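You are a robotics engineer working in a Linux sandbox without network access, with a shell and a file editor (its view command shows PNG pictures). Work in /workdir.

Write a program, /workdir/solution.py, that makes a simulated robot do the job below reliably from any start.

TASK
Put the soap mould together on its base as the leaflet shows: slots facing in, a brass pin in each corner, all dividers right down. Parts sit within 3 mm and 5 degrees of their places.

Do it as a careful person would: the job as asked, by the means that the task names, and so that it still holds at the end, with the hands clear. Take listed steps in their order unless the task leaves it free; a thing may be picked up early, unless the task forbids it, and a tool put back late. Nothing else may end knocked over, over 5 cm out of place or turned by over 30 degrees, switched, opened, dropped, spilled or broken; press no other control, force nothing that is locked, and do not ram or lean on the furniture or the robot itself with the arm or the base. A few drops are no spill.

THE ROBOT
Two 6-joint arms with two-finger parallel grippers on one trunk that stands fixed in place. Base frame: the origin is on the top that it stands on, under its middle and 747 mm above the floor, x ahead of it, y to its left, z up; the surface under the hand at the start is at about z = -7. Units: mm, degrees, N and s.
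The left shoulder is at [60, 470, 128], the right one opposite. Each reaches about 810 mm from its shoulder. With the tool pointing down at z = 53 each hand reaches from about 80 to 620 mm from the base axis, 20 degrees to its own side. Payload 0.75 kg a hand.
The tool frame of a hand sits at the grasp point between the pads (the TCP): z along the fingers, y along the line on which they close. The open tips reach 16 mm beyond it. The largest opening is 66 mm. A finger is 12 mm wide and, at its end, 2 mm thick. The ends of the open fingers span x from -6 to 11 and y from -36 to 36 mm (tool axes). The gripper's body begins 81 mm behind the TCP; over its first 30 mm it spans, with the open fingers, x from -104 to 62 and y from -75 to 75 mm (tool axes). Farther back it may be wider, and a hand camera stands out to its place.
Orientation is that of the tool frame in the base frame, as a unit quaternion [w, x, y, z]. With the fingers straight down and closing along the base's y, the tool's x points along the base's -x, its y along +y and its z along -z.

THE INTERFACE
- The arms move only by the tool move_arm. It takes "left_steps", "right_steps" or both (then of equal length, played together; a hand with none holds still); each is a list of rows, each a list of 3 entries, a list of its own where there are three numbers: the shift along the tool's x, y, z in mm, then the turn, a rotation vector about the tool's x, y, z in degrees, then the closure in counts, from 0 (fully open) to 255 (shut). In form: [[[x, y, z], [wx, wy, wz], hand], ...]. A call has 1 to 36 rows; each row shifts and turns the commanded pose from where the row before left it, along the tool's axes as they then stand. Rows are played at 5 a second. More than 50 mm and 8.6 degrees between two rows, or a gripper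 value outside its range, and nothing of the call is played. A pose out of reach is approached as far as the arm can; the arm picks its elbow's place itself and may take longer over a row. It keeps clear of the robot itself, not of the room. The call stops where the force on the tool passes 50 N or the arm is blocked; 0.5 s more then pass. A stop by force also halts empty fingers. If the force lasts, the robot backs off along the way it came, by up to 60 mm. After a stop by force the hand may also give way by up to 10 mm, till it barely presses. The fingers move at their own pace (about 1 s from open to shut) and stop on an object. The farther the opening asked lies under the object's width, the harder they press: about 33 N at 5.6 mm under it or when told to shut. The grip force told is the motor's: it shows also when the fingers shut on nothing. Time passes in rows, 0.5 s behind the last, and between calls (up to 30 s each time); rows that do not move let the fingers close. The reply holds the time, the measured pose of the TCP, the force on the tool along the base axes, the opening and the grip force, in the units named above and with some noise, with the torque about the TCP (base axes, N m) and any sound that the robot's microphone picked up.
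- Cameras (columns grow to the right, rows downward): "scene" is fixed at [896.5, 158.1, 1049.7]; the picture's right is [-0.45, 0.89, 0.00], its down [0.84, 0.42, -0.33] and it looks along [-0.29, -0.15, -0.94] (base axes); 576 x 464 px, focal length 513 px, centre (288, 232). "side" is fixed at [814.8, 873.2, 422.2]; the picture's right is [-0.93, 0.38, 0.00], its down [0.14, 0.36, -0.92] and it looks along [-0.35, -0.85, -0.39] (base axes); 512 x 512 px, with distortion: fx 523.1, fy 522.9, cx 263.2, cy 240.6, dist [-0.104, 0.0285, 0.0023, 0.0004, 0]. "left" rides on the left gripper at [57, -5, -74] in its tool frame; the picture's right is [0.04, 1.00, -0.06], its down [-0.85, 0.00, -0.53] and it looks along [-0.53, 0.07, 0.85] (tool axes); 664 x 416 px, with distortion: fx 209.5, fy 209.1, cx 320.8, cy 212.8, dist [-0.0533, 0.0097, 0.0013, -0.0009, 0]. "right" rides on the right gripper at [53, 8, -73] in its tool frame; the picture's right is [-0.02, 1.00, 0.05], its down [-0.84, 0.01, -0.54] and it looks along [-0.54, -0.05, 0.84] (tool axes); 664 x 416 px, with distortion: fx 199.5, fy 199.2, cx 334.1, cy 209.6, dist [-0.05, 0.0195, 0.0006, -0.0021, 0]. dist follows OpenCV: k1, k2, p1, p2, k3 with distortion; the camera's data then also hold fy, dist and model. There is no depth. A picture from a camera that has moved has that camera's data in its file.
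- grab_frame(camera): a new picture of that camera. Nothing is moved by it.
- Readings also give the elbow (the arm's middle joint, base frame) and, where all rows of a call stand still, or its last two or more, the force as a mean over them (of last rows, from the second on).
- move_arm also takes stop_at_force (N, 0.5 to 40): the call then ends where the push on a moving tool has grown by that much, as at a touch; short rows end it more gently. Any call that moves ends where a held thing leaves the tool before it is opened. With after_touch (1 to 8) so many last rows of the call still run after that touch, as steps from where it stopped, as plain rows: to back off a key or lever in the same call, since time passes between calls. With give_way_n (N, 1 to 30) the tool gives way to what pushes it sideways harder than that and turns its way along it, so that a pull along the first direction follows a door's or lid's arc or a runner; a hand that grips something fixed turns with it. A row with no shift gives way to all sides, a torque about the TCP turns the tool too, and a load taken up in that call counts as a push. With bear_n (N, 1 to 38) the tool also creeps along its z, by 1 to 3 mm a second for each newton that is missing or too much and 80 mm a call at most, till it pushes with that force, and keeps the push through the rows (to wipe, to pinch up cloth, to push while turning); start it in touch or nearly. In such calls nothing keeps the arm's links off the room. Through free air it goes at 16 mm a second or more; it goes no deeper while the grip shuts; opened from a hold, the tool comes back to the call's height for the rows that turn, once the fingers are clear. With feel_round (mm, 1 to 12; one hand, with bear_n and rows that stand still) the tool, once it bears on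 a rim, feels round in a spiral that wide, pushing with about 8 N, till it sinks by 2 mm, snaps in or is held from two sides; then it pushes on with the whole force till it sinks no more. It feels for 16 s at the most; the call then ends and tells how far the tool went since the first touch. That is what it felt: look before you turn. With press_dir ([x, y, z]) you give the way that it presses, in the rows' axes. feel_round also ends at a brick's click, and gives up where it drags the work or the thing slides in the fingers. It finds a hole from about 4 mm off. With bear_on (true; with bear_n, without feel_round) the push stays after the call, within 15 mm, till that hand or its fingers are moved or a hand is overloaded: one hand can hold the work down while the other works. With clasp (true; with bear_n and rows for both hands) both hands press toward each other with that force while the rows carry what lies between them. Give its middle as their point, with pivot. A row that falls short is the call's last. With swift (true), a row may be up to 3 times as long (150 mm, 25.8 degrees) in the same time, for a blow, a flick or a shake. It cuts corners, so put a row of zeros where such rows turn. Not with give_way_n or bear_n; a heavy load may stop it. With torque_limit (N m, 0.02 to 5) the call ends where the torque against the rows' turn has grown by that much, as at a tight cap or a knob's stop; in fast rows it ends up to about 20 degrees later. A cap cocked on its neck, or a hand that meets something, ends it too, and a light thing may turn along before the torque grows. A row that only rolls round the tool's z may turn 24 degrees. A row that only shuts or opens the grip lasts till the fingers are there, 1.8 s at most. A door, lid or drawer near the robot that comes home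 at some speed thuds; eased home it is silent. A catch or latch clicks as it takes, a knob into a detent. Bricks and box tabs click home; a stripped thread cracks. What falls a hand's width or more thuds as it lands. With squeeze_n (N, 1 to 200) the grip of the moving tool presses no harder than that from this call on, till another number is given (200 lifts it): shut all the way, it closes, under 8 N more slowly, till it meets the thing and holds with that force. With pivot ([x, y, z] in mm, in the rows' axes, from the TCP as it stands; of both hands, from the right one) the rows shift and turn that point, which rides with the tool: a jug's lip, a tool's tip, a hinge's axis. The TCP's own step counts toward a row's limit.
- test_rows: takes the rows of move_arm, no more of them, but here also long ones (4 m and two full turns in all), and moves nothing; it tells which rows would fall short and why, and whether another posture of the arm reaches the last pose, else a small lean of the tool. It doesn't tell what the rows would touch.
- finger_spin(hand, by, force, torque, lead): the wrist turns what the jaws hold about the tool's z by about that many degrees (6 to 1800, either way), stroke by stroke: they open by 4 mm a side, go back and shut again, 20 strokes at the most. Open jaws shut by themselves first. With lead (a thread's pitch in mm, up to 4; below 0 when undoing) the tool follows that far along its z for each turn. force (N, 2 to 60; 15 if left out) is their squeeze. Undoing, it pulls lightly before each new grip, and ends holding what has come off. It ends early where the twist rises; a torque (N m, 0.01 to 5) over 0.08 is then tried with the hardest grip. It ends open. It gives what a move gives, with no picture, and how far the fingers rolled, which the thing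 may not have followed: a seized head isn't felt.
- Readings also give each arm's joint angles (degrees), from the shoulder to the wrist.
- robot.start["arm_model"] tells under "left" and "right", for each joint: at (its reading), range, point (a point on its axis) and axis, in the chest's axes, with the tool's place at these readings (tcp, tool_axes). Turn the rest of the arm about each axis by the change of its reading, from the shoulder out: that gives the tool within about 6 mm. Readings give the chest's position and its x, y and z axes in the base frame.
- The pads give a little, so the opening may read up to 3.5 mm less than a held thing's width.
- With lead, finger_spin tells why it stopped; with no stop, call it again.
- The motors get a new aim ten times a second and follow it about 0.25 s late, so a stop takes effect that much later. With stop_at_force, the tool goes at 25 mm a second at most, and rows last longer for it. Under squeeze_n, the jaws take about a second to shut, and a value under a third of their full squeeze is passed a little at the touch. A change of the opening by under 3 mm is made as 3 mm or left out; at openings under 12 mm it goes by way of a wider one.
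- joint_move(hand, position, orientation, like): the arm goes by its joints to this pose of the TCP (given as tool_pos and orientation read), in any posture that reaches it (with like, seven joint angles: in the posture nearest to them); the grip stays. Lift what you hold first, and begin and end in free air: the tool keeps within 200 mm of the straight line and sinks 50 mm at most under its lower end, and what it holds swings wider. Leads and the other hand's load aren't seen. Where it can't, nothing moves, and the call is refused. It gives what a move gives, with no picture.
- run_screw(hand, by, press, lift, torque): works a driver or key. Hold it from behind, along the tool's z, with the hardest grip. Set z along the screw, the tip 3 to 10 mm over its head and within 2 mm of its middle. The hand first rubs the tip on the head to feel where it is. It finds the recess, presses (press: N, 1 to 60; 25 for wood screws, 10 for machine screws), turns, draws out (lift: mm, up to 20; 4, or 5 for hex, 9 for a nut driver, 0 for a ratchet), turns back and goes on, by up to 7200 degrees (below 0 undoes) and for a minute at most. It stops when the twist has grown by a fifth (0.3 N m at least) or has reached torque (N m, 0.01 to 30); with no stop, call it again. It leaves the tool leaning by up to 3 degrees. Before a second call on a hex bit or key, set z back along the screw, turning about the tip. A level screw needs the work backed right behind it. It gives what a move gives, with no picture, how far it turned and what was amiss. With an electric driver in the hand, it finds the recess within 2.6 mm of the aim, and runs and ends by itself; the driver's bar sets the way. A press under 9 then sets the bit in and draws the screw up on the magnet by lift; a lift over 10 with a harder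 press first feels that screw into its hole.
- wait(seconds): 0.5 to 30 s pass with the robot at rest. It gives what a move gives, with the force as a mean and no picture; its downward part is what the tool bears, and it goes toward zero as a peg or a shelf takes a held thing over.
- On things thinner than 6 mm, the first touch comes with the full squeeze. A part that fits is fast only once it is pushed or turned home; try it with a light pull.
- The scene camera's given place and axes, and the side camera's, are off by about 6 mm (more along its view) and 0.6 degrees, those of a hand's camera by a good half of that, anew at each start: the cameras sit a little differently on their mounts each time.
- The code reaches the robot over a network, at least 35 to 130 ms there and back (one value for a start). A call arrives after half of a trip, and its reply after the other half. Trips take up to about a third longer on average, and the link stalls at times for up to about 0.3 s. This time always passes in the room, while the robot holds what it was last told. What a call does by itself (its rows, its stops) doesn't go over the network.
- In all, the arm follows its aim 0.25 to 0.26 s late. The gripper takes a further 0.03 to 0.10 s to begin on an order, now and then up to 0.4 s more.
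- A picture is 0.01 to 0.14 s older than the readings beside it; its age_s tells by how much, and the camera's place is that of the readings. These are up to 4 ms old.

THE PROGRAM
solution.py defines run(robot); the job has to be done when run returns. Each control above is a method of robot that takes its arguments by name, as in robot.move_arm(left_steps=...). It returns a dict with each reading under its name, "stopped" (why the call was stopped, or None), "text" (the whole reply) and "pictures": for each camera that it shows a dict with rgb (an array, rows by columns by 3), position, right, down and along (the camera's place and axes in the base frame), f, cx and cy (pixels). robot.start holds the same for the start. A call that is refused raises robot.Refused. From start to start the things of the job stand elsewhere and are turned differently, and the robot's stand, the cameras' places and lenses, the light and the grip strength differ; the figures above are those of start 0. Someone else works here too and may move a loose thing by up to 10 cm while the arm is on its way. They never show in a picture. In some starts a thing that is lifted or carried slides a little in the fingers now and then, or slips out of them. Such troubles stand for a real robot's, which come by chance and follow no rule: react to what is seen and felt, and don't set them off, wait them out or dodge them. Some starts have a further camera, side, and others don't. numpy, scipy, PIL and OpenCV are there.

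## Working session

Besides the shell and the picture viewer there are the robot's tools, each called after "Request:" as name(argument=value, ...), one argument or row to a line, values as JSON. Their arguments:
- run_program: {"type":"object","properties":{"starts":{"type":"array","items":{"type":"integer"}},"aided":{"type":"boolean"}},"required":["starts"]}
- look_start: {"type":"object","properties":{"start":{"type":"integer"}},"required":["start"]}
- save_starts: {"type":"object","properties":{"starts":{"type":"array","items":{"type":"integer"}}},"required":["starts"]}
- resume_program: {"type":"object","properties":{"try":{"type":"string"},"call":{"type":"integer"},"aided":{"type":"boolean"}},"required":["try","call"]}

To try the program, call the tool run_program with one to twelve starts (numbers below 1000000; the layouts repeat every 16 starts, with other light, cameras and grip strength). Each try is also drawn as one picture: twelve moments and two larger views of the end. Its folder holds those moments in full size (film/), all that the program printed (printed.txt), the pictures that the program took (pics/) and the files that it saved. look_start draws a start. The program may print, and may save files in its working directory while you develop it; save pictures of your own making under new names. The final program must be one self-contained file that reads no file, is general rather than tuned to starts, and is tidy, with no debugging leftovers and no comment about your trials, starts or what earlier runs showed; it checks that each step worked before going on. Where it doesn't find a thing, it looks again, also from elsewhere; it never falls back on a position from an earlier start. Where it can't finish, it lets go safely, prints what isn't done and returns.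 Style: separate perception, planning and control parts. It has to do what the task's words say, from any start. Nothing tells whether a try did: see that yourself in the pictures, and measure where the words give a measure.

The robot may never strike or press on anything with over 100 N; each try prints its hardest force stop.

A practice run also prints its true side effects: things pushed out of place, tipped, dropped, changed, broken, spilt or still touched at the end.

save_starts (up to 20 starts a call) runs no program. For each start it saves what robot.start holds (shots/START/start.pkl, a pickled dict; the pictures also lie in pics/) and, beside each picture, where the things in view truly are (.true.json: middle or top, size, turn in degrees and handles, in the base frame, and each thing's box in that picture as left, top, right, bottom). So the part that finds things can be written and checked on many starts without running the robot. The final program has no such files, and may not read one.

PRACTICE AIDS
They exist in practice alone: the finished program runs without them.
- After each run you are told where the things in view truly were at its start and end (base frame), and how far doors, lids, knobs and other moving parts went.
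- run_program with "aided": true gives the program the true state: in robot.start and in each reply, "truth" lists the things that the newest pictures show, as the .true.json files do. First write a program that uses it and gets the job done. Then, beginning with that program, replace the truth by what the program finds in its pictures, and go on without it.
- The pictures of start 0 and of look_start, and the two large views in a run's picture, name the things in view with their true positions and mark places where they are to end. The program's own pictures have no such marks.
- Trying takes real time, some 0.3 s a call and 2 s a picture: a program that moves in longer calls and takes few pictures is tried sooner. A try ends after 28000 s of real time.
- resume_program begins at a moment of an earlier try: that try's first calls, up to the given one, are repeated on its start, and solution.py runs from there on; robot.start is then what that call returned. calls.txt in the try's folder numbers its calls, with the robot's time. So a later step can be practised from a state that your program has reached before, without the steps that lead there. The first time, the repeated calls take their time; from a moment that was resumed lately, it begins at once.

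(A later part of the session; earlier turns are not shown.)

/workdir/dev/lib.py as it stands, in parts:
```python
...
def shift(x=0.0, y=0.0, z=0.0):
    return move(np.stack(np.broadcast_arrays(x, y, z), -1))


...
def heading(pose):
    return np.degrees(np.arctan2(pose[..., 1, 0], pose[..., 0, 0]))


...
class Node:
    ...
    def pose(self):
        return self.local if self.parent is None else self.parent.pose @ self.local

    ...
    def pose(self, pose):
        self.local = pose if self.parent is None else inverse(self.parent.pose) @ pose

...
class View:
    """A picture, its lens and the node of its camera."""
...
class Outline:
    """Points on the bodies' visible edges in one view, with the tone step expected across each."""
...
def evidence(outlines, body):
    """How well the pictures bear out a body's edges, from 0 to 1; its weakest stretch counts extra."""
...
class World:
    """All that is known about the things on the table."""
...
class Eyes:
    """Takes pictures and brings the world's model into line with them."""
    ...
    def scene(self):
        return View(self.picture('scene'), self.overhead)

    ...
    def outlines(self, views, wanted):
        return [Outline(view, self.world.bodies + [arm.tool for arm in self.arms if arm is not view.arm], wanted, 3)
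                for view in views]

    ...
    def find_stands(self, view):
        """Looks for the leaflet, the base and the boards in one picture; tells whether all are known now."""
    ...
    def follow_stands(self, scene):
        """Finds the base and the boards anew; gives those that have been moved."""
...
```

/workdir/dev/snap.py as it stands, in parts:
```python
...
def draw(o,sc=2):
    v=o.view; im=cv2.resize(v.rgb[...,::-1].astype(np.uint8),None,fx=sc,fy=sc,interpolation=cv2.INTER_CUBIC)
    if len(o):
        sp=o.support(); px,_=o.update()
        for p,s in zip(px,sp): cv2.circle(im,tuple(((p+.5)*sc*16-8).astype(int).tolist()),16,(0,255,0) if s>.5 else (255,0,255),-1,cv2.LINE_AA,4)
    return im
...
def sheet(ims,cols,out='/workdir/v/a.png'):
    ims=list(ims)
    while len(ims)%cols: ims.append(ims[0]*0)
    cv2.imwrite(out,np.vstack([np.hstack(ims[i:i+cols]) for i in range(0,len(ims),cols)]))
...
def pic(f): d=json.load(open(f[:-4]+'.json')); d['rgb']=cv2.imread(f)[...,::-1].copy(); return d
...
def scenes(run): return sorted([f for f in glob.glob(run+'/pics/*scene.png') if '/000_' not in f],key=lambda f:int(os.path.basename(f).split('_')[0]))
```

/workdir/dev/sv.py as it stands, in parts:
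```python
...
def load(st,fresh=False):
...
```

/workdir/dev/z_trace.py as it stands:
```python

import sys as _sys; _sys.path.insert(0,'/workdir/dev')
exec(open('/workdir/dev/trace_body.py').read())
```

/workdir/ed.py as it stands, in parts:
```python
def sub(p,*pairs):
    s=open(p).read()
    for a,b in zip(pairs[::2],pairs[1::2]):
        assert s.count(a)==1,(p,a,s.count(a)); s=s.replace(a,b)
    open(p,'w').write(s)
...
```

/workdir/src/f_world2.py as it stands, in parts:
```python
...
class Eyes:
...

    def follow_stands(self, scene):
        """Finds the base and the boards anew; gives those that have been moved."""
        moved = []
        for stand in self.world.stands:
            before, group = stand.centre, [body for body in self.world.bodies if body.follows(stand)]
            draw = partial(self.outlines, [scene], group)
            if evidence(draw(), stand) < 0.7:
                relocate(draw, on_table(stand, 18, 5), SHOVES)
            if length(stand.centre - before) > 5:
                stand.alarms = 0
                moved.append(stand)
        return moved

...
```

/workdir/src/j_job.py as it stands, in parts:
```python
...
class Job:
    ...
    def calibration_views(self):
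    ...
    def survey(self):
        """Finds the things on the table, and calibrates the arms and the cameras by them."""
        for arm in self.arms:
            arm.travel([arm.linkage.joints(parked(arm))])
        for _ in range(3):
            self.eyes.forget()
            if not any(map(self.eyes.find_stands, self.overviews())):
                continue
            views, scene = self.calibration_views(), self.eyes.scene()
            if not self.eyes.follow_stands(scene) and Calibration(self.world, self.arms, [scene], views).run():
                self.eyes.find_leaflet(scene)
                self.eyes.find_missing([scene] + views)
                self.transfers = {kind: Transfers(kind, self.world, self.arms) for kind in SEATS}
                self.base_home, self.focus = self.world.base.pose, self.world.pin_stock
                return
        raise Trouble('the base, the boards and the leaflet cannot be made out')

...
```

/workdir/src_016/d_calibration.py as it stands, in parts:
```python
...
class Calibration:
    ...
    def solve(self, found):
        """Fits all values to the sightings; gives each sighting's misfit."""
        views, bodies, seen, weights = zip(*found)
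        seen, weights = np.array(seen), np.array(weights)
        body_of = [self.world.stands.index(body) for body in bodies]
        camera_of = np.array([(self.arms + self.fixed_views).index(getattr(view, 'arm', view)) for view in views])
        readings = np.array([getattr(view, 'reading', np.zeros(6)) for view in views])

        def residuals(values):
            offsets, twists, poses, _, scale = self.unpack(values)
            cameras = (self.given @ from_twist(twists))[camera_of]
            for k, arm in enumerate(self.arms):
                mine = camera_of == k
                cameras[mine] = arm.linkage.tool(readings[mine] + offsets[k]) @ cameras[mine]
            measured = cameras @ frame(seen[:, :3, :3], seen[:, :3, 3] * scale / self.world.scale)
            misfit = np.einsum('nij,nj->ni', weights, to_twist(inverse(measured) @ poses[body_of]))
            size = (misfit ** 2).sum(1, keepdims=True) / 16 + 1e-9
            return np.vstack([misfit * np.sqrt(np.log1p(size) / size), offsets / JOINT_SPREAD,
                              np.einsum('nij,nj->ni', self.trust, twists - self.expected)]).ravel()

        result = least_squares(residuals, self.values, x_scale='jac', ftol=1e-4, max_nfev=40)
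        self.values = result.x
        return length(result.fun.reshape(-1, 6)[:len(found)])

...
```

```bash
cd /workdir; cat dev/snap.py; ls runs/020_start31 runs/020_start31/pics | head -60; cat src/c_vision.py
```

```text
# load snapshots offline: from snap import *; job,arms,anchors,subject,a,k,calls=restore(path)
import sys,pickle,glob,json,os; sys.path.insert(0,'/workdir/dev')
import lib; from lib import *
np.set_printoptions(precision=1,suppress=True,linewidth=250,floatmode='fixed')
sys._classes=vars(lib)
class U(pickle.Unpickler):
    def persistent_load(s,i): return None
def restore(name):
    o=U(open(name,'rb')).load(); job=o[0] if isinstance(o,tuple) else o; job.world.resize(job.world.scale)
    for a in job.arms: a.tool.shape=hand_shape(round(a.width))
    return o
_idx={}
def picture(run,call,cam=None):
    """the picture that call number `call` (1-based) took"""
    if run not in _idx:
        grabs=[int(l.split()[0]) for l in open(run+'/calls.txt') if 'grab_frame' in l]
        fs=sorted([f for f in glob.glob(run+'/pics/*.png') if not os.path.basename(f).startswith('000_')],key=lambda f:int(os.path.basename(f).split('_')[0]))
        _idx[run]=dict(zip(grabs[len(grabs)-len(fs):],fs))
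    f=_idx[run][call]; d=json.load(open(f[:-4]+'.json')); d['rgb']=cv2.imread(f)[...,::-1].copy(); assert cam is None or cam in f,(f,cam); return d
def replay(run,n):
    job,arms,anchors,subject,a,k,calls=o=restore(f'{run}/s{n:03d}.pkl'); q=iter(range(calls+1,calls+9))
    job.eyes.picture=lambda cam:picture(run,next(q),cam)
    return o
def draw(o,sc=2):
    v=o.view; im=cv2.resize(v.rgb[...,::-1].astype(np.uint8),None,fx=sc,fy=sc,interpolation=cv2.INTER_CUBIC)
    if len(o):
        sp=o.support(); px,_=o.update()
        for p,s in zip(px,sp): cv2.circle(im,tuple(((p+.5)*sc*16-8).astype(int).tolist()),16,(0,255,0) if s>.5 else (255,0,255),-1,cv2.LINE_AA,4)
    return im
def around(im,c,r,sc): 
    im=cv2.copyMakeBorder(im,r*sc,r*sc,r*sc,r*sc,0); x,y=np.clip((np.asarray(c)*sc).astype(int),0,np.array(im.shape[1::-1])-2*r*sc); return im[y:y+2*r*sc,x:x+2*r*sc].copy()
def sheet(ims,cols,out='/workdir/v/a.png'):
    ims=list(ims)
    while len(ims)%cols: ims.append(ims[0]*0)
    cv2.imwrite(out,np.vstack([np.hstack(ims[i:i+cols]) for i in range(0,len(ims),cols)]))
def looks(pattern,runs='016'):
    """(run, n) of the looks that follow log lines matching the pattern"""
    import re
    for run in sorted(glob.glob(f'/workdir/runs/{runs}_start*')):
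        on=False
        for l in open(run+'/log.txt'):
            m=re.search(r' o(\d\d\d) ev',l)
            if m and on: yield run,int(m[1])
            elif not m and '. aim' not in l: on=bool(re.search(pattern,l))
def pic(f): d=json.load(open(f[:-4]+'.json')); d['rgb']=cv2.imread(f)[...,::-1].copy(); return d
def jobs(run): return sorted(glob.glob(f'{run}/job*.pkl'),key=lambda p:int(p.split('job')[-1][:-4]))
def scenes(run): return sorted([f for f in glob.glob(run+'/pics/*scene.png') if '/000_' not in f],key=lambda f:int(os.path.basename(f).split('_')[0]))
runs/020_start31:
calls.txt
film
film.png
log.txt
pics
printed.txt
solution.py

runs/020_start31/pics:
000_left.json
000_left.png
000_right.json
000_right.png
000_scene.json
000_scene.png
000_side.json
000_side.png
004_scene.json
004_scene.png
007_left.json
007_left.png
011_left.json
011_left.png
014_left.json
014_left.png
016_left.json
016_left.png
019_left.json
019_left.png
022_left.json
022_left.png
025_left.json
025_left.png
028_left.json
028_left.png
030_left.json
030_left.png
035_right.json
035_right.png
038_right.json
038_right.png
041_right.json
041_right.png
044_right.json
044_right.png
046_right.json
046_right.png
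049_right.json
049_right.png
052_right.json
052_right.png
055_right.json
055_right.png
057_right.json
057_right.png
061_scene.json
061_scene.png
062_scene.json
062_scene.png

# ======================================================================================================
# Perception: fitting the models' edges to pictures
# ======================================================================================================

# Typical colour of each material: on a face that looks up, and on a side.
PALETTE = np.array([[(226, 186, 135), (140, 105, 68)], [(238, 236, 236), (165, 162, 160)],
                    [(78, 104, 136), (44, 58, 76)], [(120, 72, 64), (70, 38, 32)],
                    [(215, 165, 68), (140, 105, 38)], [(42, 32, 26), (42, 32, 26)],
                    [(42, 40, 40), (42, 40, 40)], [(175, 165, 152), (165, 155, 142)],
                    [(185, 155, 110), (185, 155, 110)]], np.float32)


def tone(rgb):
    """Log brightness and two log colour ratios: steps in them do not depend on exposure or cast."""
    log = np.log(np.asarray(rgb, np.float32) + 14)
    return log @ np.array([[1 / 3, 1.8, 0], [1 / 3, -1.8, -1.5], [1 / 3, 0, 1.5]], np.float32)


def likeness(step, expected):
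    """How well a tone step across an edge agrees with the expected one, from 0 to 1."""
    size = np.sqrt((expected ** 2).sum(-1)) + 1e-3
    along = (step * expected).sum(-1) / size
    across = np.maximum((step ** 2).sum(-1) - along ** 2, 0)
    strength = np.clip(along / (0.08 + 0.5 * size), 0, 1)
    return strength ** 2 * np.exp(-across / (2 * (0.06 + 0.42 * np.abs(along)) ** 2))


def lookup(image, pixels):
    if not len(pixels):
        return np.zeros(pixels.shape[:-1] + image.shape[2:], image.dtype)
    flat = np.ascontiguousarray(pixels, np.float32).reshape(len(pixels), -1, 2)
    found = [cv2.remap(image, batch, None, cv2.INTER_LINEAR, borderMode=cv2.BORDER_REPLICATE)
             for batch in np.array_split(flat, len(flat) // 30000 + 1)]
    return np.concatenate(found).reshape(pixels.shape[:-1] + image.shape[2:])


class Node:
    """Something with a pose, which may ride on another node and may have a shape."""

    def __init__(self, kind, pose, shape=None, parent=None):
        self.kind, self.shape, self.parent = kind, shape, parent
        self.pose = pose

    @property
    def pose(self):
        return self.local if self.parent is None else self.parent.pose @ self.local

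    @pose.setter
    def pose(self, pose):
        self.local = pose if self.parent is None else inverse(self.parent.pose) @ pose

    @property
    def centre(self):
        return self.pose[:3, 3] if self.shape is None else apply(self.pose, self.shape.centre)

    def ride_on(self, parent):
        pose = self.pose
        self.parent = parent
        self.pose = pose

    def follows(self, other):
        return self is other or (self.parent is not None and self.parent.follows(other))


class Freedom:
    """How far a node may be from where it is believed to be: six spreads, in a frame of choice."""

    def __init__(self, node, spread, axes=None):
        self.node, self.spread = node, np.array(spread, float)
        axes = frame(node.pose[:3, :3], node.centre) if axes is None else axes
        self.offset = inverse(node.pose) @ axes
        self.restart(node.local)

    def restart(self, local):
        self.start = local
        self.set(np.zeros(6))

    def set(self, twist):
        self.twist = twist
        self.node.local = self.start @ self.offset @ from_twist(twist) @ inverse(self.offset)

    def motion(self, points):
        """How the points move with each of the six freedoms."""
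        axes = self.node.pose @ self.offset
        directions = axes[:3, :3].T
        swing = np.cross(directions[None], (points - axes[:3, 3])[:, None]) * np.pi / 180
        return np.concatenate([np.broadcast_to(directions, swing.shape), swing], 1)


def camera_pose(picture):
    axes = np.array([picture['right'], picture['down'], picture['along']], float).T
    return frame(Rotation.from_matrix(axes).as_matrix(), picture['position'])


class View:
    """A picture, its lens and the node of its camera."""

    def __init__(self, picture, camera):
        self.camera, self.arm = camera, None
        self.rgb = cv2.GaussianBlur(np.asarray(picture['rgb'], np.float32), (0, 0), 0.6)
        self.tone = tone(self.rgb)
        self.size = np.array(self.rgb.shape[1::-1])
        self.focal = np.array([picture['f'], picture.get('fy', picture['f'])])
        self.middle = np.array([picture['cx'], picture['cy']]) - 0.5
        self.lens = np.array(picture.get('dist', np.zeros(5)), float)
        self.blind = np.zeros(self.rgb.shape[:2], np.uint8)

    def distort(self, flat):
        k1, k2, p1, p2, k3 = self.lens
        x, y = flat[..., 0], flat[..., 1]
        r = np.minimum(x * x + y * y, 5.0)
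        gain = 1 + r * (k1 + r * (k2 + r * k3))
        return np.stack([x * gain + 2 * p1 * x * y + p2 * (r + 2 * x * x),
                         y * gain + 2 * p2 * x * y + p1 * (r + 2 * y * y)], -1) * self.focal + self.middle

    def project(self, points):
        local = apply(inverse(self.camera.pose), points)
        flat = np.clip(local[..., :2] / np.maximum(local[..., 2:], 1e-3), -5, 5)
        return self.distort(flat)

    def rays(self, pixels):
        flat = (pixels - self.middle) / self.focal
        for _ in range(8):
            flat = flat + (pixels - self.distort(flat)) / self.focal * 0.8
        return unit(np.c_[flat, np.ones(len(flat))] @ self.camera.pose[:3, :3].T)

    def on_level(self, pixels, height):
        rays = self.rays(np.asarray(pixels, float))
        return self.eye + rays * (height - self.eye[2]) / np.minimum(rays[:, 2:], -1e-3)

    def sees(self, pixels):
        inside = ((pixels > 3) & (pixels < self.size - 4)).all(-1)
        index = np.clip(pixels, 0, self.size - 1).astype(int)
        return inside & (self.blind[index[..., 1], index[..., 0]] == 0)

    @property
    def eye(self):
        return self.camera.pose[:3, 3]

    @cached_property
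    def segments(self):
        """The ends of the straight edges in brightness and in blueness."""
        planes = self.rgb.mean(2), np.clip(150 + 90 * self.tone[..., 2], 0, 255)
        found = [cv2.createLineSegmentDetector().detect(plane.astype(np.uint8))[0] for plane in planes]
        ends = np.vstack([np.zeros((0, 2, 2))] + [f.reshape(-1, 2, 2) for f in found if f is not None])
        return ends[self.sees(ends.mean(1)) & (length(ends[:, 1] - ends[:, 0]) > 12)].reshape(-1, 2)


class HandView(View):
    """A picture from a hand's camera, with the state of the arm that took it."""

    def __init__(self, picture, arm):
        super().__init__(picture, Node('camera', np.eye(4), parent=arm.root))
        self.arm, self.reading, self.width = arm, arm.reading, arm.width
        self.place()

    def place(self):
        """Puts the camera where the arm's calibration has it, and masks the fingers."""
        tool = self.arm.root.pose @ self.arm.linkage.tool(self.reading + self.arm.offsets)
        self.camera.pose = tool @ self.arm.mount
        self.blind[:] = 0
        for solid in whole_fingers(self.width):
            pixels = self.project(apply(tool, solid.corners))
            cv2.fillConvexPoly(self.blind, cv2.convexHull(pixels.round().astype(np.int32)), 1)
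        self.blind = cv2.dilate(self.blind, np.ones((7, 7), np.uint8))


def cast(bodies, eye, rays):
    """Depth, body index, material and face normal of what each ray meets first."""
    depth, index = np.full(len(rays), np.inf), np.full(len(rays), -1)
    material, normal = np.full(len(rays), TABLE), np.tile(UP, (len(rays), 1))
    for k, body in enumerate(bodies):
        pose = body.pose
        origin = apply(inverse(pose), eye)
        hit, t, stuff, face = body.shape.seen_from(origin).cast(origin, rays @ pose[:3, :3])
        nearer = t < depth[hit]
        hit = hit[nearer]
        depth[hit], index[hit], material[hit] = t[nearer], k, stuff[nearer]
        normal[hit] = face[nearer] @ pose[:3, :3].T
    return depth, index, material, normal


def palette_in(view, bodies):
    """The materials' tones at this picture's exposure, with the table's taken from the picture."""
    grid = np.mgrid[8:view.size[0]:16, 8:view.size[1]:16].reshape(2, -1).T.astype(float)
    grid = grid[view.sees(grid)]
    _, _, material, normal = cast(bodies, view.eye, view.rays(grid))
    seen = lookup(view.rgb, grid)
    known = np.isin(material, (BLUE, RED, WOOD)) & (normal[:, 2] > 0.6)
    gain = np.median(seen[known].sum(1) / PALETTE[material[known], 0].sum(1)) if known.sum() > 10 else 1.0
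    colours = np.minimum(PALETTE * np.clip(gain, 0.6, 1.8), 255)
    stands = np.reshape([body.centre for body in bodies if body.kind in THICKNESS], (-1, 1, 3))
    table = (material == TABLE) & (length(view.on_level(grid, 0) - stands) < 215).any(0)
    if table.sum() > 10:
        colours[TABLE] = 0.95 * np.median(seen[table], 0)
    return tone(colours)


class Outline:
    """Points on the bodies' visible edges in one view, with the tone step expected across each."""

    def __init__(self, view, bodies, wanted=None, spacing=4.0):
        self.view, self.bodies = view, bodies
        found = [self._sample(view, body, k, spacing) for k, body in enumerate(bodies)
                 if wanted is None or body in wanted]
        points, tangents, owner = (np.concatenate(a) for a in zip(*found))
        sight = points - view.eye
        distance = np.linalg.norm(sight, axis=1)
        side = unit(np.cross(sight, tangents)) * distance[:, None] / view.focal[0]
        rays = unit(np.concatenate([sight + k * side for k in (-1.2, 1.2, -0.1, 0.1)]))
        depth, index, material, normal = (a.reshape((4, len(points)) + a.shape[1:])
                                          for a in cast(bodies, view.eye, rays))
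        tones = palette_in(view, bodies)
        lit = np.clip(normal[..., 2:], 0, 1)
        shade = tones[material, 0] * lit + tones[material, 1] * (1 - lit)
        self.shiny = (material[:2] == BRASS).any(0)
        step = (shade[1] - shade[0]) * self.channels
        size = np.linalg.norm(step, axis=1)
        keep = (depth[2:].min(0) > distance - 2.5) & (index[2:] == owner).any(0) & (size > 0.12)
        keep &= ((shade[3] - shade[2]) * step).sum(1) > 0.5 * size ** 2
        self.points, self.side, self.owner, self.step = points, side, owner, step.astype(np.float32)
        self.poses = [body.pose for body in bodies]
        self.restrict(keep)

    @staticmethod
    def _sample(view, body, index, spacing):
        pose = body.pose
        eye = apply(inverse(pose), view.eye)
        points, tangents, first, second = body.shape.seen_from(eye).edge_points
        sight = eye - points
        a, b = (sight * first).sum(1) > 0, (sight * second).sum(1) > 0
        shown = (a ^ b) | (a & ((first * second).sum(1) < 0.85))
        points, tangents = apply(pose, points[shown]), tangents[shown] @ pose[:3, :3].T
        pixels = view.project(points)
        run = length(view.project(points + tangents) - pixels) * view.sees(pixels)
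        chosen = np.diff(np.floor(np.cumsum(run) / spacing), prepend=0) > 0
        return points[chosen], tangents[chosen], np.full(chosen.sum(), index)

    def __len__(self):
        return len(self.points)

    @property
    def channels(self):
        """The tones that count at each point. Brass may be of any brightness, but is always yellow."""
        return np.where(self.shiny[:, None], np.float32([0, 0, 1]), np.float32(1))

    def restrict(self, keep):
        self.points, self.side, self.owner, self.step, self.shiny = (
            a[keep] for a in (self.points, self.side, self.owner, self.step, self.shiny))

    def of(self, body):
        return self.owner == self.bodies.index(body)

    def update(self):
        """Follows the bodies' present poses; gives the points' pixels and the edges' normals there."""
        for k, body in enumerate(self.bodies):
            mine, pose = self.owner == k, body.pose
            self.points[mine] = apply(pose @ inverse(self.poses[k]), self.points[mine])
            self.poses[k] = pose
        pixels = self.view.project(self.points)
        along = np.cross(self.side, unit(self.points - self.view.eye))
        tangent = unit(self.view.project(self.points + along) - pixels)
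        return pixels, np.c_[-tangent[:, 1], tangent[:, 0]]

    def flow(self, freedom):
        """Pixels that each point moves for a unit of each of the six freedoms."""
        moved = np.array([body.follows(freedom.node) for body in self.bodies], float)[self.owner]
        moved -= self.view.camera.follows(freedom.node)
        flow, mine = np.zeros((len(self), 6, 2)), moved != 0
        points = self.points[mine][:, None]
        nudged = points + 0.01 * freedom.motion(self.points[mine]) * moved[mine, None, None]
        flow[mine] = 100 * (self.view.project(nudged) - self.view.project(points))
        return flow

    def candidates(self, reach):
        """For each point, offsets along its normal where the picture has an edge, and their merit."""
        pixels, normals = self.update()
        offsets = np.arange(-reach - 2, reach + 2.1, 0.5)
        line = pixels[:, None] + offsets[:, None] * normals[:, None]
        tangent = (normals[:, ::-1] * [1, -1])[:, None]
        profile = sum(lookup(self.view.rgb, line + k * tangent) for k in (-1, 0, 1)) / 3
        tones = tone(profile) * self.channels[:, None]
        profile[self.shiny] = 100 * tones[self.shiny]
        merit = likeness(tones[:, 7:-1] - tones[:, 1:-7], self.step[:, None])
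        slope = np.linalg.norm(profile[:, 2:] - profile[:, :-2], axis=2)
        before, here, after = slope[:, 2:-4], slope[:, 3:-3], slope[:, 4:-2]
        peak = (here >= before) & (here > after) & (here > 3)
        fine = 0.25 * (before - after) / np.minimum(before - 2 * here + after, -1e-6)
        return offsets[4:-4] + np.where(peak, fine, 0), merit * peak, normals

    def support(self):
        """For each point, how well the picture shows an edge right there."""
        if not len(self):
            return np.zeros(0)
        offsets, merit, _ = self.candidates(2)
        return (np.minimum(merit * 2.5, 1) * np.exp(-(offsets / 1.5) ** 4)).max(1)


def search(outlines, freedom, reach=24, tries=1500):
    """Coarse search, within `reach` pixels, for the pose of one node that suits the pictures best."""
    rng = np.random.default_rng(0)
    cell, half = max(1.0, reach / 16), min(16, int(reach))
    size = 2 * half + 1
    grid = np.mgrid[-half:half + 1, -half:half + 1].reshape(2, -1).T[:, ::-1] * cell
    patches, flows = [], []
    for outline in outlines:
        pixels, normals = outline.update()
        flow = outline.flow(freedom)
        mine = rng.permutation(np.flatnonzero(flow.any((1, 2))))[:360 // len(outlines)]
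        if len(mine):
            spots, probe = pixels[mine, None] + grid, normals[mine, None] * (0.5 + cell * 0.7)
            step = lookup(outline.view.tone, spots + probe) - lookup(outline.view.tone, spots - probe)
            step *= outline.channels[mine, None]
            patches.append(likeness(step, outline.step[mine, None]).reshape(-1, size, size))
            flows.append(flow[mine] / cell)
    if not patches:
        return
    patches, flow = np.concatenate(patches), np.concatenate(flows).astype(np.float32)
    patches[:, [0, -1]] = patches[:, :, [0, -1]] = 0
    first = np.arange(len(flow)) * size * size
    trials = rng.normal(size=(tries, 6)) * freedom.spread
    for blur, shrink in ((2.5, 0.35), (1.6, 0.18), (1.0, 0.1), (0.6, 0.05), (0.5, 0.0)):
        trials[0] = freedom.twist
        smooth = cv2.GaussianBlur(patches.reshape(-1, size), (0, 0), blur).ravel() * (0.6 + blur * 0.7)
        moves = np.tensordot((trials - freedom.twist).astype(np.float32), flow, (1, 1))
        cells = np.clip(moves + half + 0.5, 0, size - 1).astype(np.int32)
        score = smooth[first + cells[..., 1] * size + cells[..., 0]].mean(1)
        score -= 0.003 * ((trials / freedom.spread) ** 2).sum(1)
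        best = trials[np.argsort(-score)[:20]]
        jitter = rng.normal(size=(400, 6)) * np.where(rng.random((400, 6)) < 0.1, 1.0, shrink)
        trials = np.vstack([best[:1], best, np.repeat(best, 20, 0) + jitter * freedom.spread])
    freedom.set(best[0])


def refine(outlines, freedoms, widths=(2.5, 1.8, 1.2, 0.9, 0.7)):
    """Robust least squares on the edges; gives the covariance that remains."""
    spread = np.concatenate([f.spread for f in freedoms])
    information = np.diag(spread ** -2)
    for width in widths:
        twist = np.concatenate([f.twist for f in freedoms])
        rows = []
        for outline in filter(len, outlines):
            offsets, merit, normals = outline.candidates(np.ceil(2.5 * width))
            slopes = np.hstack([np.einsum('nkc,nc->nk', outline.flow(f), normals) for f in freedoms])
            contrast = np.clip(np.linalg.norm(outline.step, axis=1) / 0.8, 0.2, 1)
            rows.append((offsets, merit, slopes, contrast))
        if not rows:
            break
        offsets, merit, slopes, contrast = (np.concatenate(a) for a in zip(*rows))
        change = np.zeros(len(spread))
        for _ in range(4):
            vote = merit * np.exp(-0.5 * ((offsets - (slopes @ change)[:, None]) / width) ** 2)
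            pick = np.arange(len(vote)), vote.argmax(1)
            weight = contrast * vote[pick] / (vote[pick] + 0.15) / (1 + width ** 2)
            information = (slopes.T * weight) @ slopes + np.diag(spread ** -2)
            change = np.linalg.solve(information, slopes.T @ (weight * offsets[pick]) - twist / spread ** 2)
        for freedom, value in zip(freedoms, (twist + change).reshape(-1, 6)):
            freedom.set(value)
    return np.linalg.inv(information)
```

```bash
cd /workdir/dev; export OMP_NUM_THREADS=1 OPENBLAS_NUM_THREADS=1; cat > t_st.py <<'E'
from snap import *
class R:
    def __init__(s,p): s.start={'pictures':{'scene':p}}
ims=[]
for st in (18,26,29,31):
    run=f'/workdir/runs/020_start{st}'; sc=scenes(run); w=World(); e=Eyes(R(pic(sc[0])),w,[])
    v=View(pic(sc[0]),e.overhead); print(st,e.find_stands(v),w.scale,[(b.centre,round(heading(b.pose))) for b in w.stands]); ims.append(draw(Outline(v,w.bodies),1))
    v=View(pic(sc[1]),e.overhead); print([round(evidence(e.outlines([v],[b]),b),2) for b in w.stands]); e.follow_stands(v); print([(b.centre,round(heading(b.pose))) for b in w.stands]); ims.append(draw(Outline(v,w.bodies),1))
    t=json.load(open(glob.glob(f'/workdir/shots/{st}/pics/*scene.true.json')[0])); print([x for x in (t if isinstance(t,list) else t['things']) if 'board' in str(x)][:2])
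sheet(ims,4)
E
python t_st.py
```

```text
18 True 1.0500000000000003 [(array([487.2, -94.4,  16.9]), 77), (array([ 455.4, -393.0,    1.3]), -12), (array([533.5, 213.0,  17.7]), -15)]
[np.float64(0.59), np.float64(0.38), np.float64(0.57)]
[(array([487.2, -94.4,  16.9]), 77), (array([ 470.8, -319.3,    1.3]), -13), (array([533.5, 213.0,  17.7]), -15)]
[{'name': 'mould wall board', 'centre': [463.0, -386.0, 13.0], 'size': [246.0, 289.0, 28.0], 'yaw': 78.0, 'tilt': 0, 'foot_top_z': [-1.0, 27.0], 'box': [96, 185, 191, 280]}]
26 True 0.9750000000000001 [(array([ 496.4, -191.7,   12.9]), -111), (array([ 382.0, -469.6,    0.4]), -16), (array([517.7, 100.4,  13.7]), 1)]
[np.float64(0.62), np.float64(0.47), np.float64(0.55)]
[(array([ 496.4, -191.7,   12.9]), -111), (array([ 402.0, -398.5,    0.4]), -16), (array([517.7, 100.4,  13.7]), 1)]
[{'name': 'mould wall board', 'centre': [385.0, -451.0, 10.0], 'size': [218.0, 256.0, 25.0], 'yaw': 74.0, 'tilt': 0, 'foot_top_z': [-2.0, 23.0], 'box': [94, 137, 196, 227]}]
29 True 1.0500000000000003 [(array([514.3, -76.5,  12.6]), 158), (array([ 465.9, -358.8,    0.6]), -7), (array([537.7, 222.2,  14.3]), 0)]
[np.float64(0.72), np.float64(0.51), np.float64(0.57)]
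[(array([514.3, -76.5,  12.6]), 158), (array([ 476.3, -278.1,    0.6]), -7), (array([537.7, 222.2,  14.3]), 0)]
[{'name': 'mould wall board', 'centre': [459.0, -351.0, 9.0], 'size': [237.0, 279.0, 27.0], 'yaw': 82.0, 'tilt': 0, 'foot_top_z': [-5.0, 22.0], 'box': [107, 245, 257, 392]}]
31 True 1.0500000000000003 [(array([476.2,  81.3,  14.4]), -179), (array([ 495.1, -254.9,    0.0]), -1), (array([407.5, 371.0,  14.7]), 2)]
[np.float64(0.77), np.float64(0.34), np.float64(0.63)]
[(array([476.2,  81.3,  14.4]), -179), (array([ 496.6, -176.1,    0.0]), -1), (array([407.5, 371.0,  14.7]), 2)]
[{'name': 'divider board', 'centre': [424.0, 377.0, 11.0], 'size': [196.0, 259.0, 41.0], 'yaw': 92.0, 'tilt': 0, 'foot_top_z': [-10.0, 31.0], 'box': [264, 74, 377, 182]}]
```

View /workdir/v/a.png

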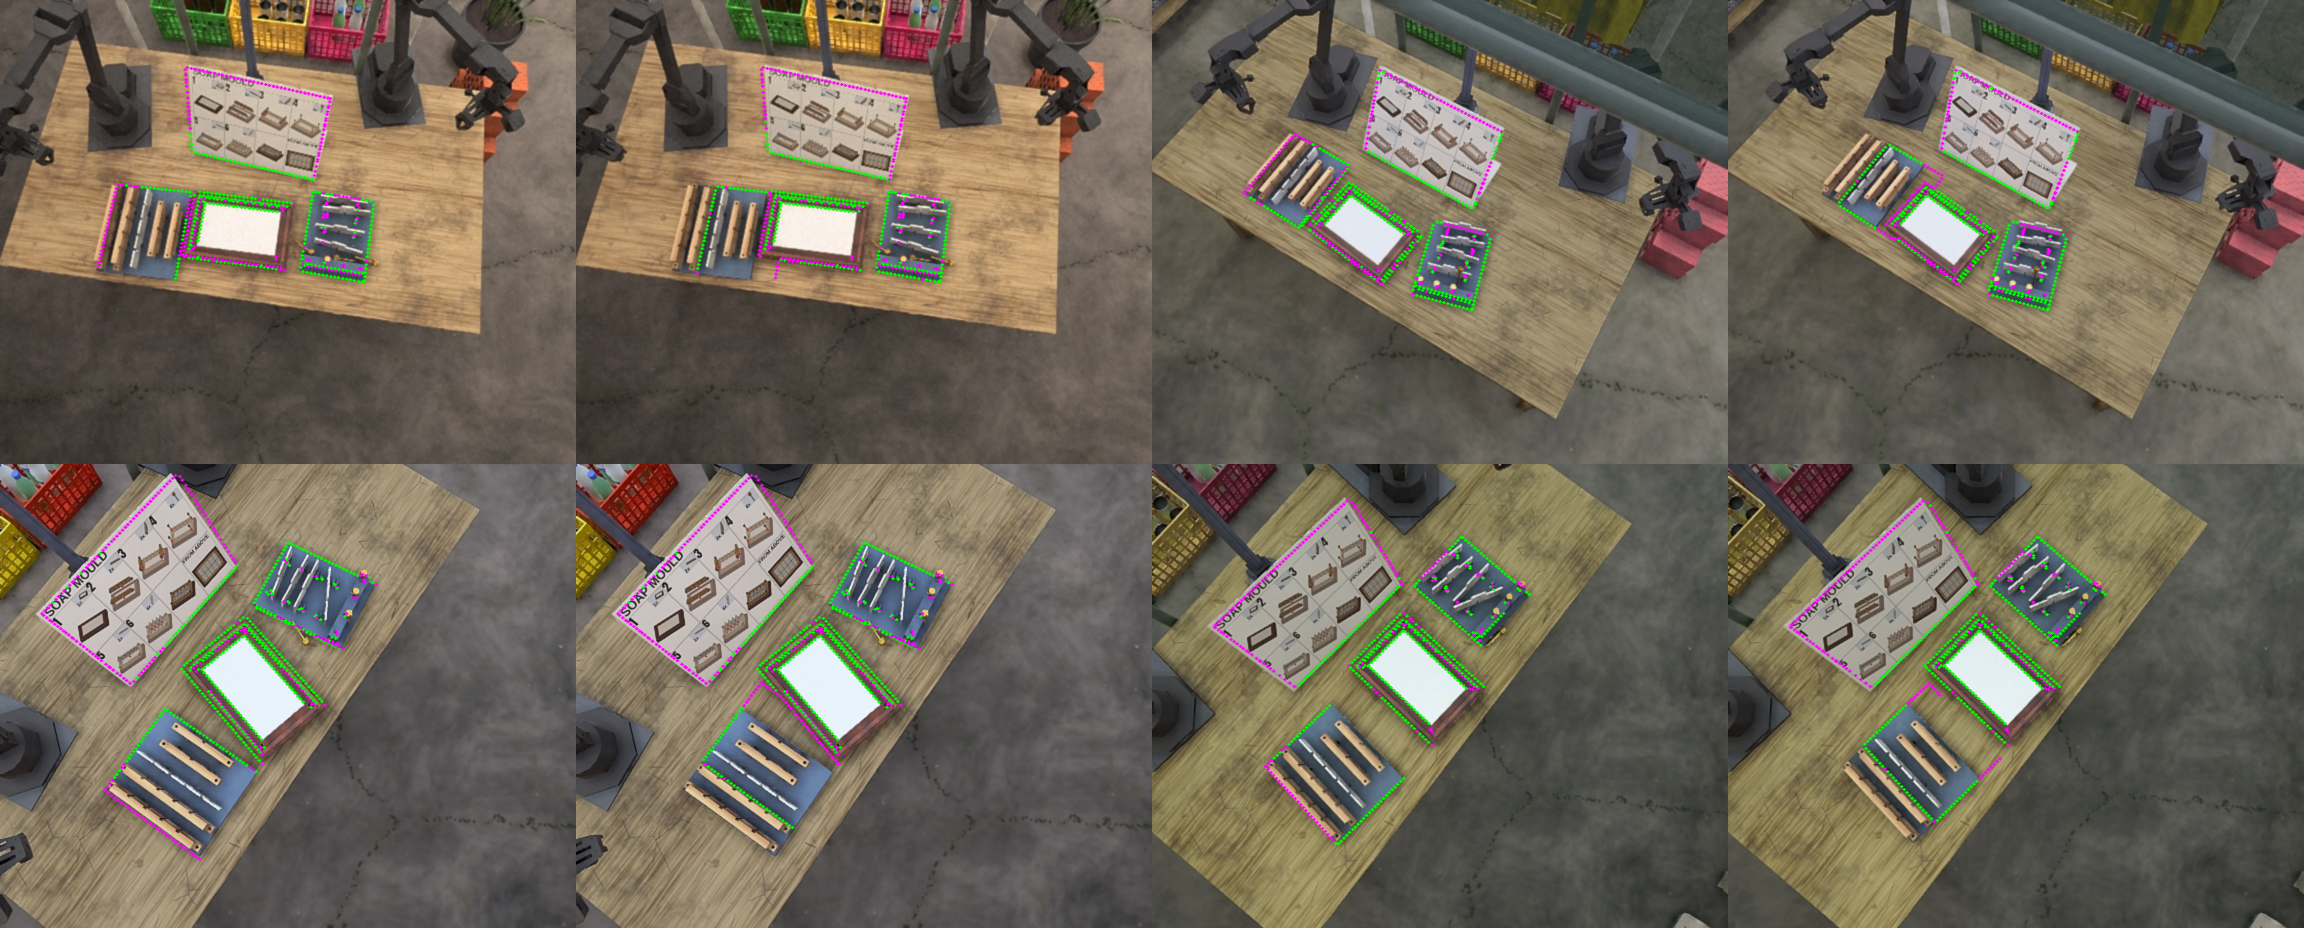

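```bash
cd /workdir; export OMP_NUM_THREADS=1 OPENBLAS_NUM_THREADS=1; python - <<'E'
from ed import *
sub('src/d_calibration.py',"getattr(view, 'arm', view)","view.arm or view")
sub('src/f_world2.py','''    def follow_stands(self, scene):''','''    def clarity(self, scene):
        """How well a picture bears out the base and each of the boards."""
        return np.array([evidence(self.outlines([scene], [stand]), stand) for stand in self.world.stands])

    def follow_stands(self, scene):''')
sub('src/j_job.py','''            views, scene = self.calibration_views(), self.eyes.scene()
            if not self.eyes.follow_stands(scene) and Calibration''','''            before = self.eyes.clarity(self.eyes.scene())
            views, scene = self.calibration_views(), self.eyes.scene()
            unmoved = np.all(self.eyes.clarity(scene) >= 0.8 * before)
            if unmoved and Calibration''')
E
python build.py dev/z_trace.py; cd dev; cat > t_st.py <<'E'
from snap import *
class R:
    def __init__(s,p): s.start={'pictures':{'scene':p}}
for run in sorted(glob.glob('/workdir/runs/020_start*')):
    sc=scenes(run); w=World(); e=Eyes(R(pic(sc[0])),w,[])
    v=View(pic(sc[0]),e.overhead); ok=e.find_stands(v); a=e.clarity(v)
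    b=e.clarity(View(pic(sc[1]),e.overhead)); out=[]
    for d in ((20,0),(0,20),(50,0),(0,50)):
        P=[s.pose for s in w.stands]
        for s in w.stands: s.pose=s.pose@shift(*d)
        out.append(np.round(e.clarity(v)/a*100))
        for s,p in zip(w.stands,P): s.pose=p
    print(run[-2:],ok,np.round(a*100),np.round(b/a*100),*out)
E
python t_st.py
```

```text
18 True [60.0 33.0 57.0] [ 99.0 114.0 100.0] [62.0 36.0 31.0] [23.0 73.0 33.0] [43.0 39.0 25.0] [15.0 46.0 36.0]
19 True [60.0 54.0 64.0] [101.0 101.0  98.0] [53.0 36.0 41.0] [25.0 23.0 34.0] [44.0 32.0 35.0] [18.0 19.0 21.0]
22 True [36.0 28.0 43.0] [100.0 100.0  99.0] [92.0 51.0 65.0] [38.0 94.0  9.0] [58.0 44.0 38.0] [31.0 52.0  8.0]
24 True [70.0 39.0 61.0] [101.0  99.0 100.0] [44.0 28.0 30.0] [34.0 96.0 36.0] [36.0 21.0 22.0] [28.0 37.0 32.0]
25 True [71.0 53.0 54.0] [100.0 100.0 100.0] [50.0 26.0 20.0] [31.0 37.0 48.0] [38.0 21.0 24.0] [22.0 30.0 40.0]
26 True [62.0 47.0 56.0] [100.0  99.0  99.0] [38.0 28.0 32.0] [36.0 35.0 41.0] [33.0  2.0 29.0] [18.0 50.0 32.0]
27 True [62.0 55.0 57.0] [101.0 100.0  99.0] [55.0 26.0 17.0] [39.0 41.0 49.0] [55.0 22.0 26.0] [28.0 48.0 27.0]
29 True [72.0 51.0 56.0] [100.0 100.0 101.0] [44.0 37.0 39.0] [28.0 29.0 19.0] [45.0 33.0 37.0] [14.0 39.0 24.0]
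31 True [77.0 34.0 63.0] [ 99.0 100.0 100.0] [45.0  2.0 48.0] [ 33.0 159.0  21.0] [42.0  2.0 43.0] [13.0 84.0 15.0]
36 True [47.0 51.0 44.0] [100.0  99.0  99.0] [76.0 34.0 35.0] [33.0 17.0 42.0] [58.0 24.0 29.0] [30.0 17.0 40.0]
```

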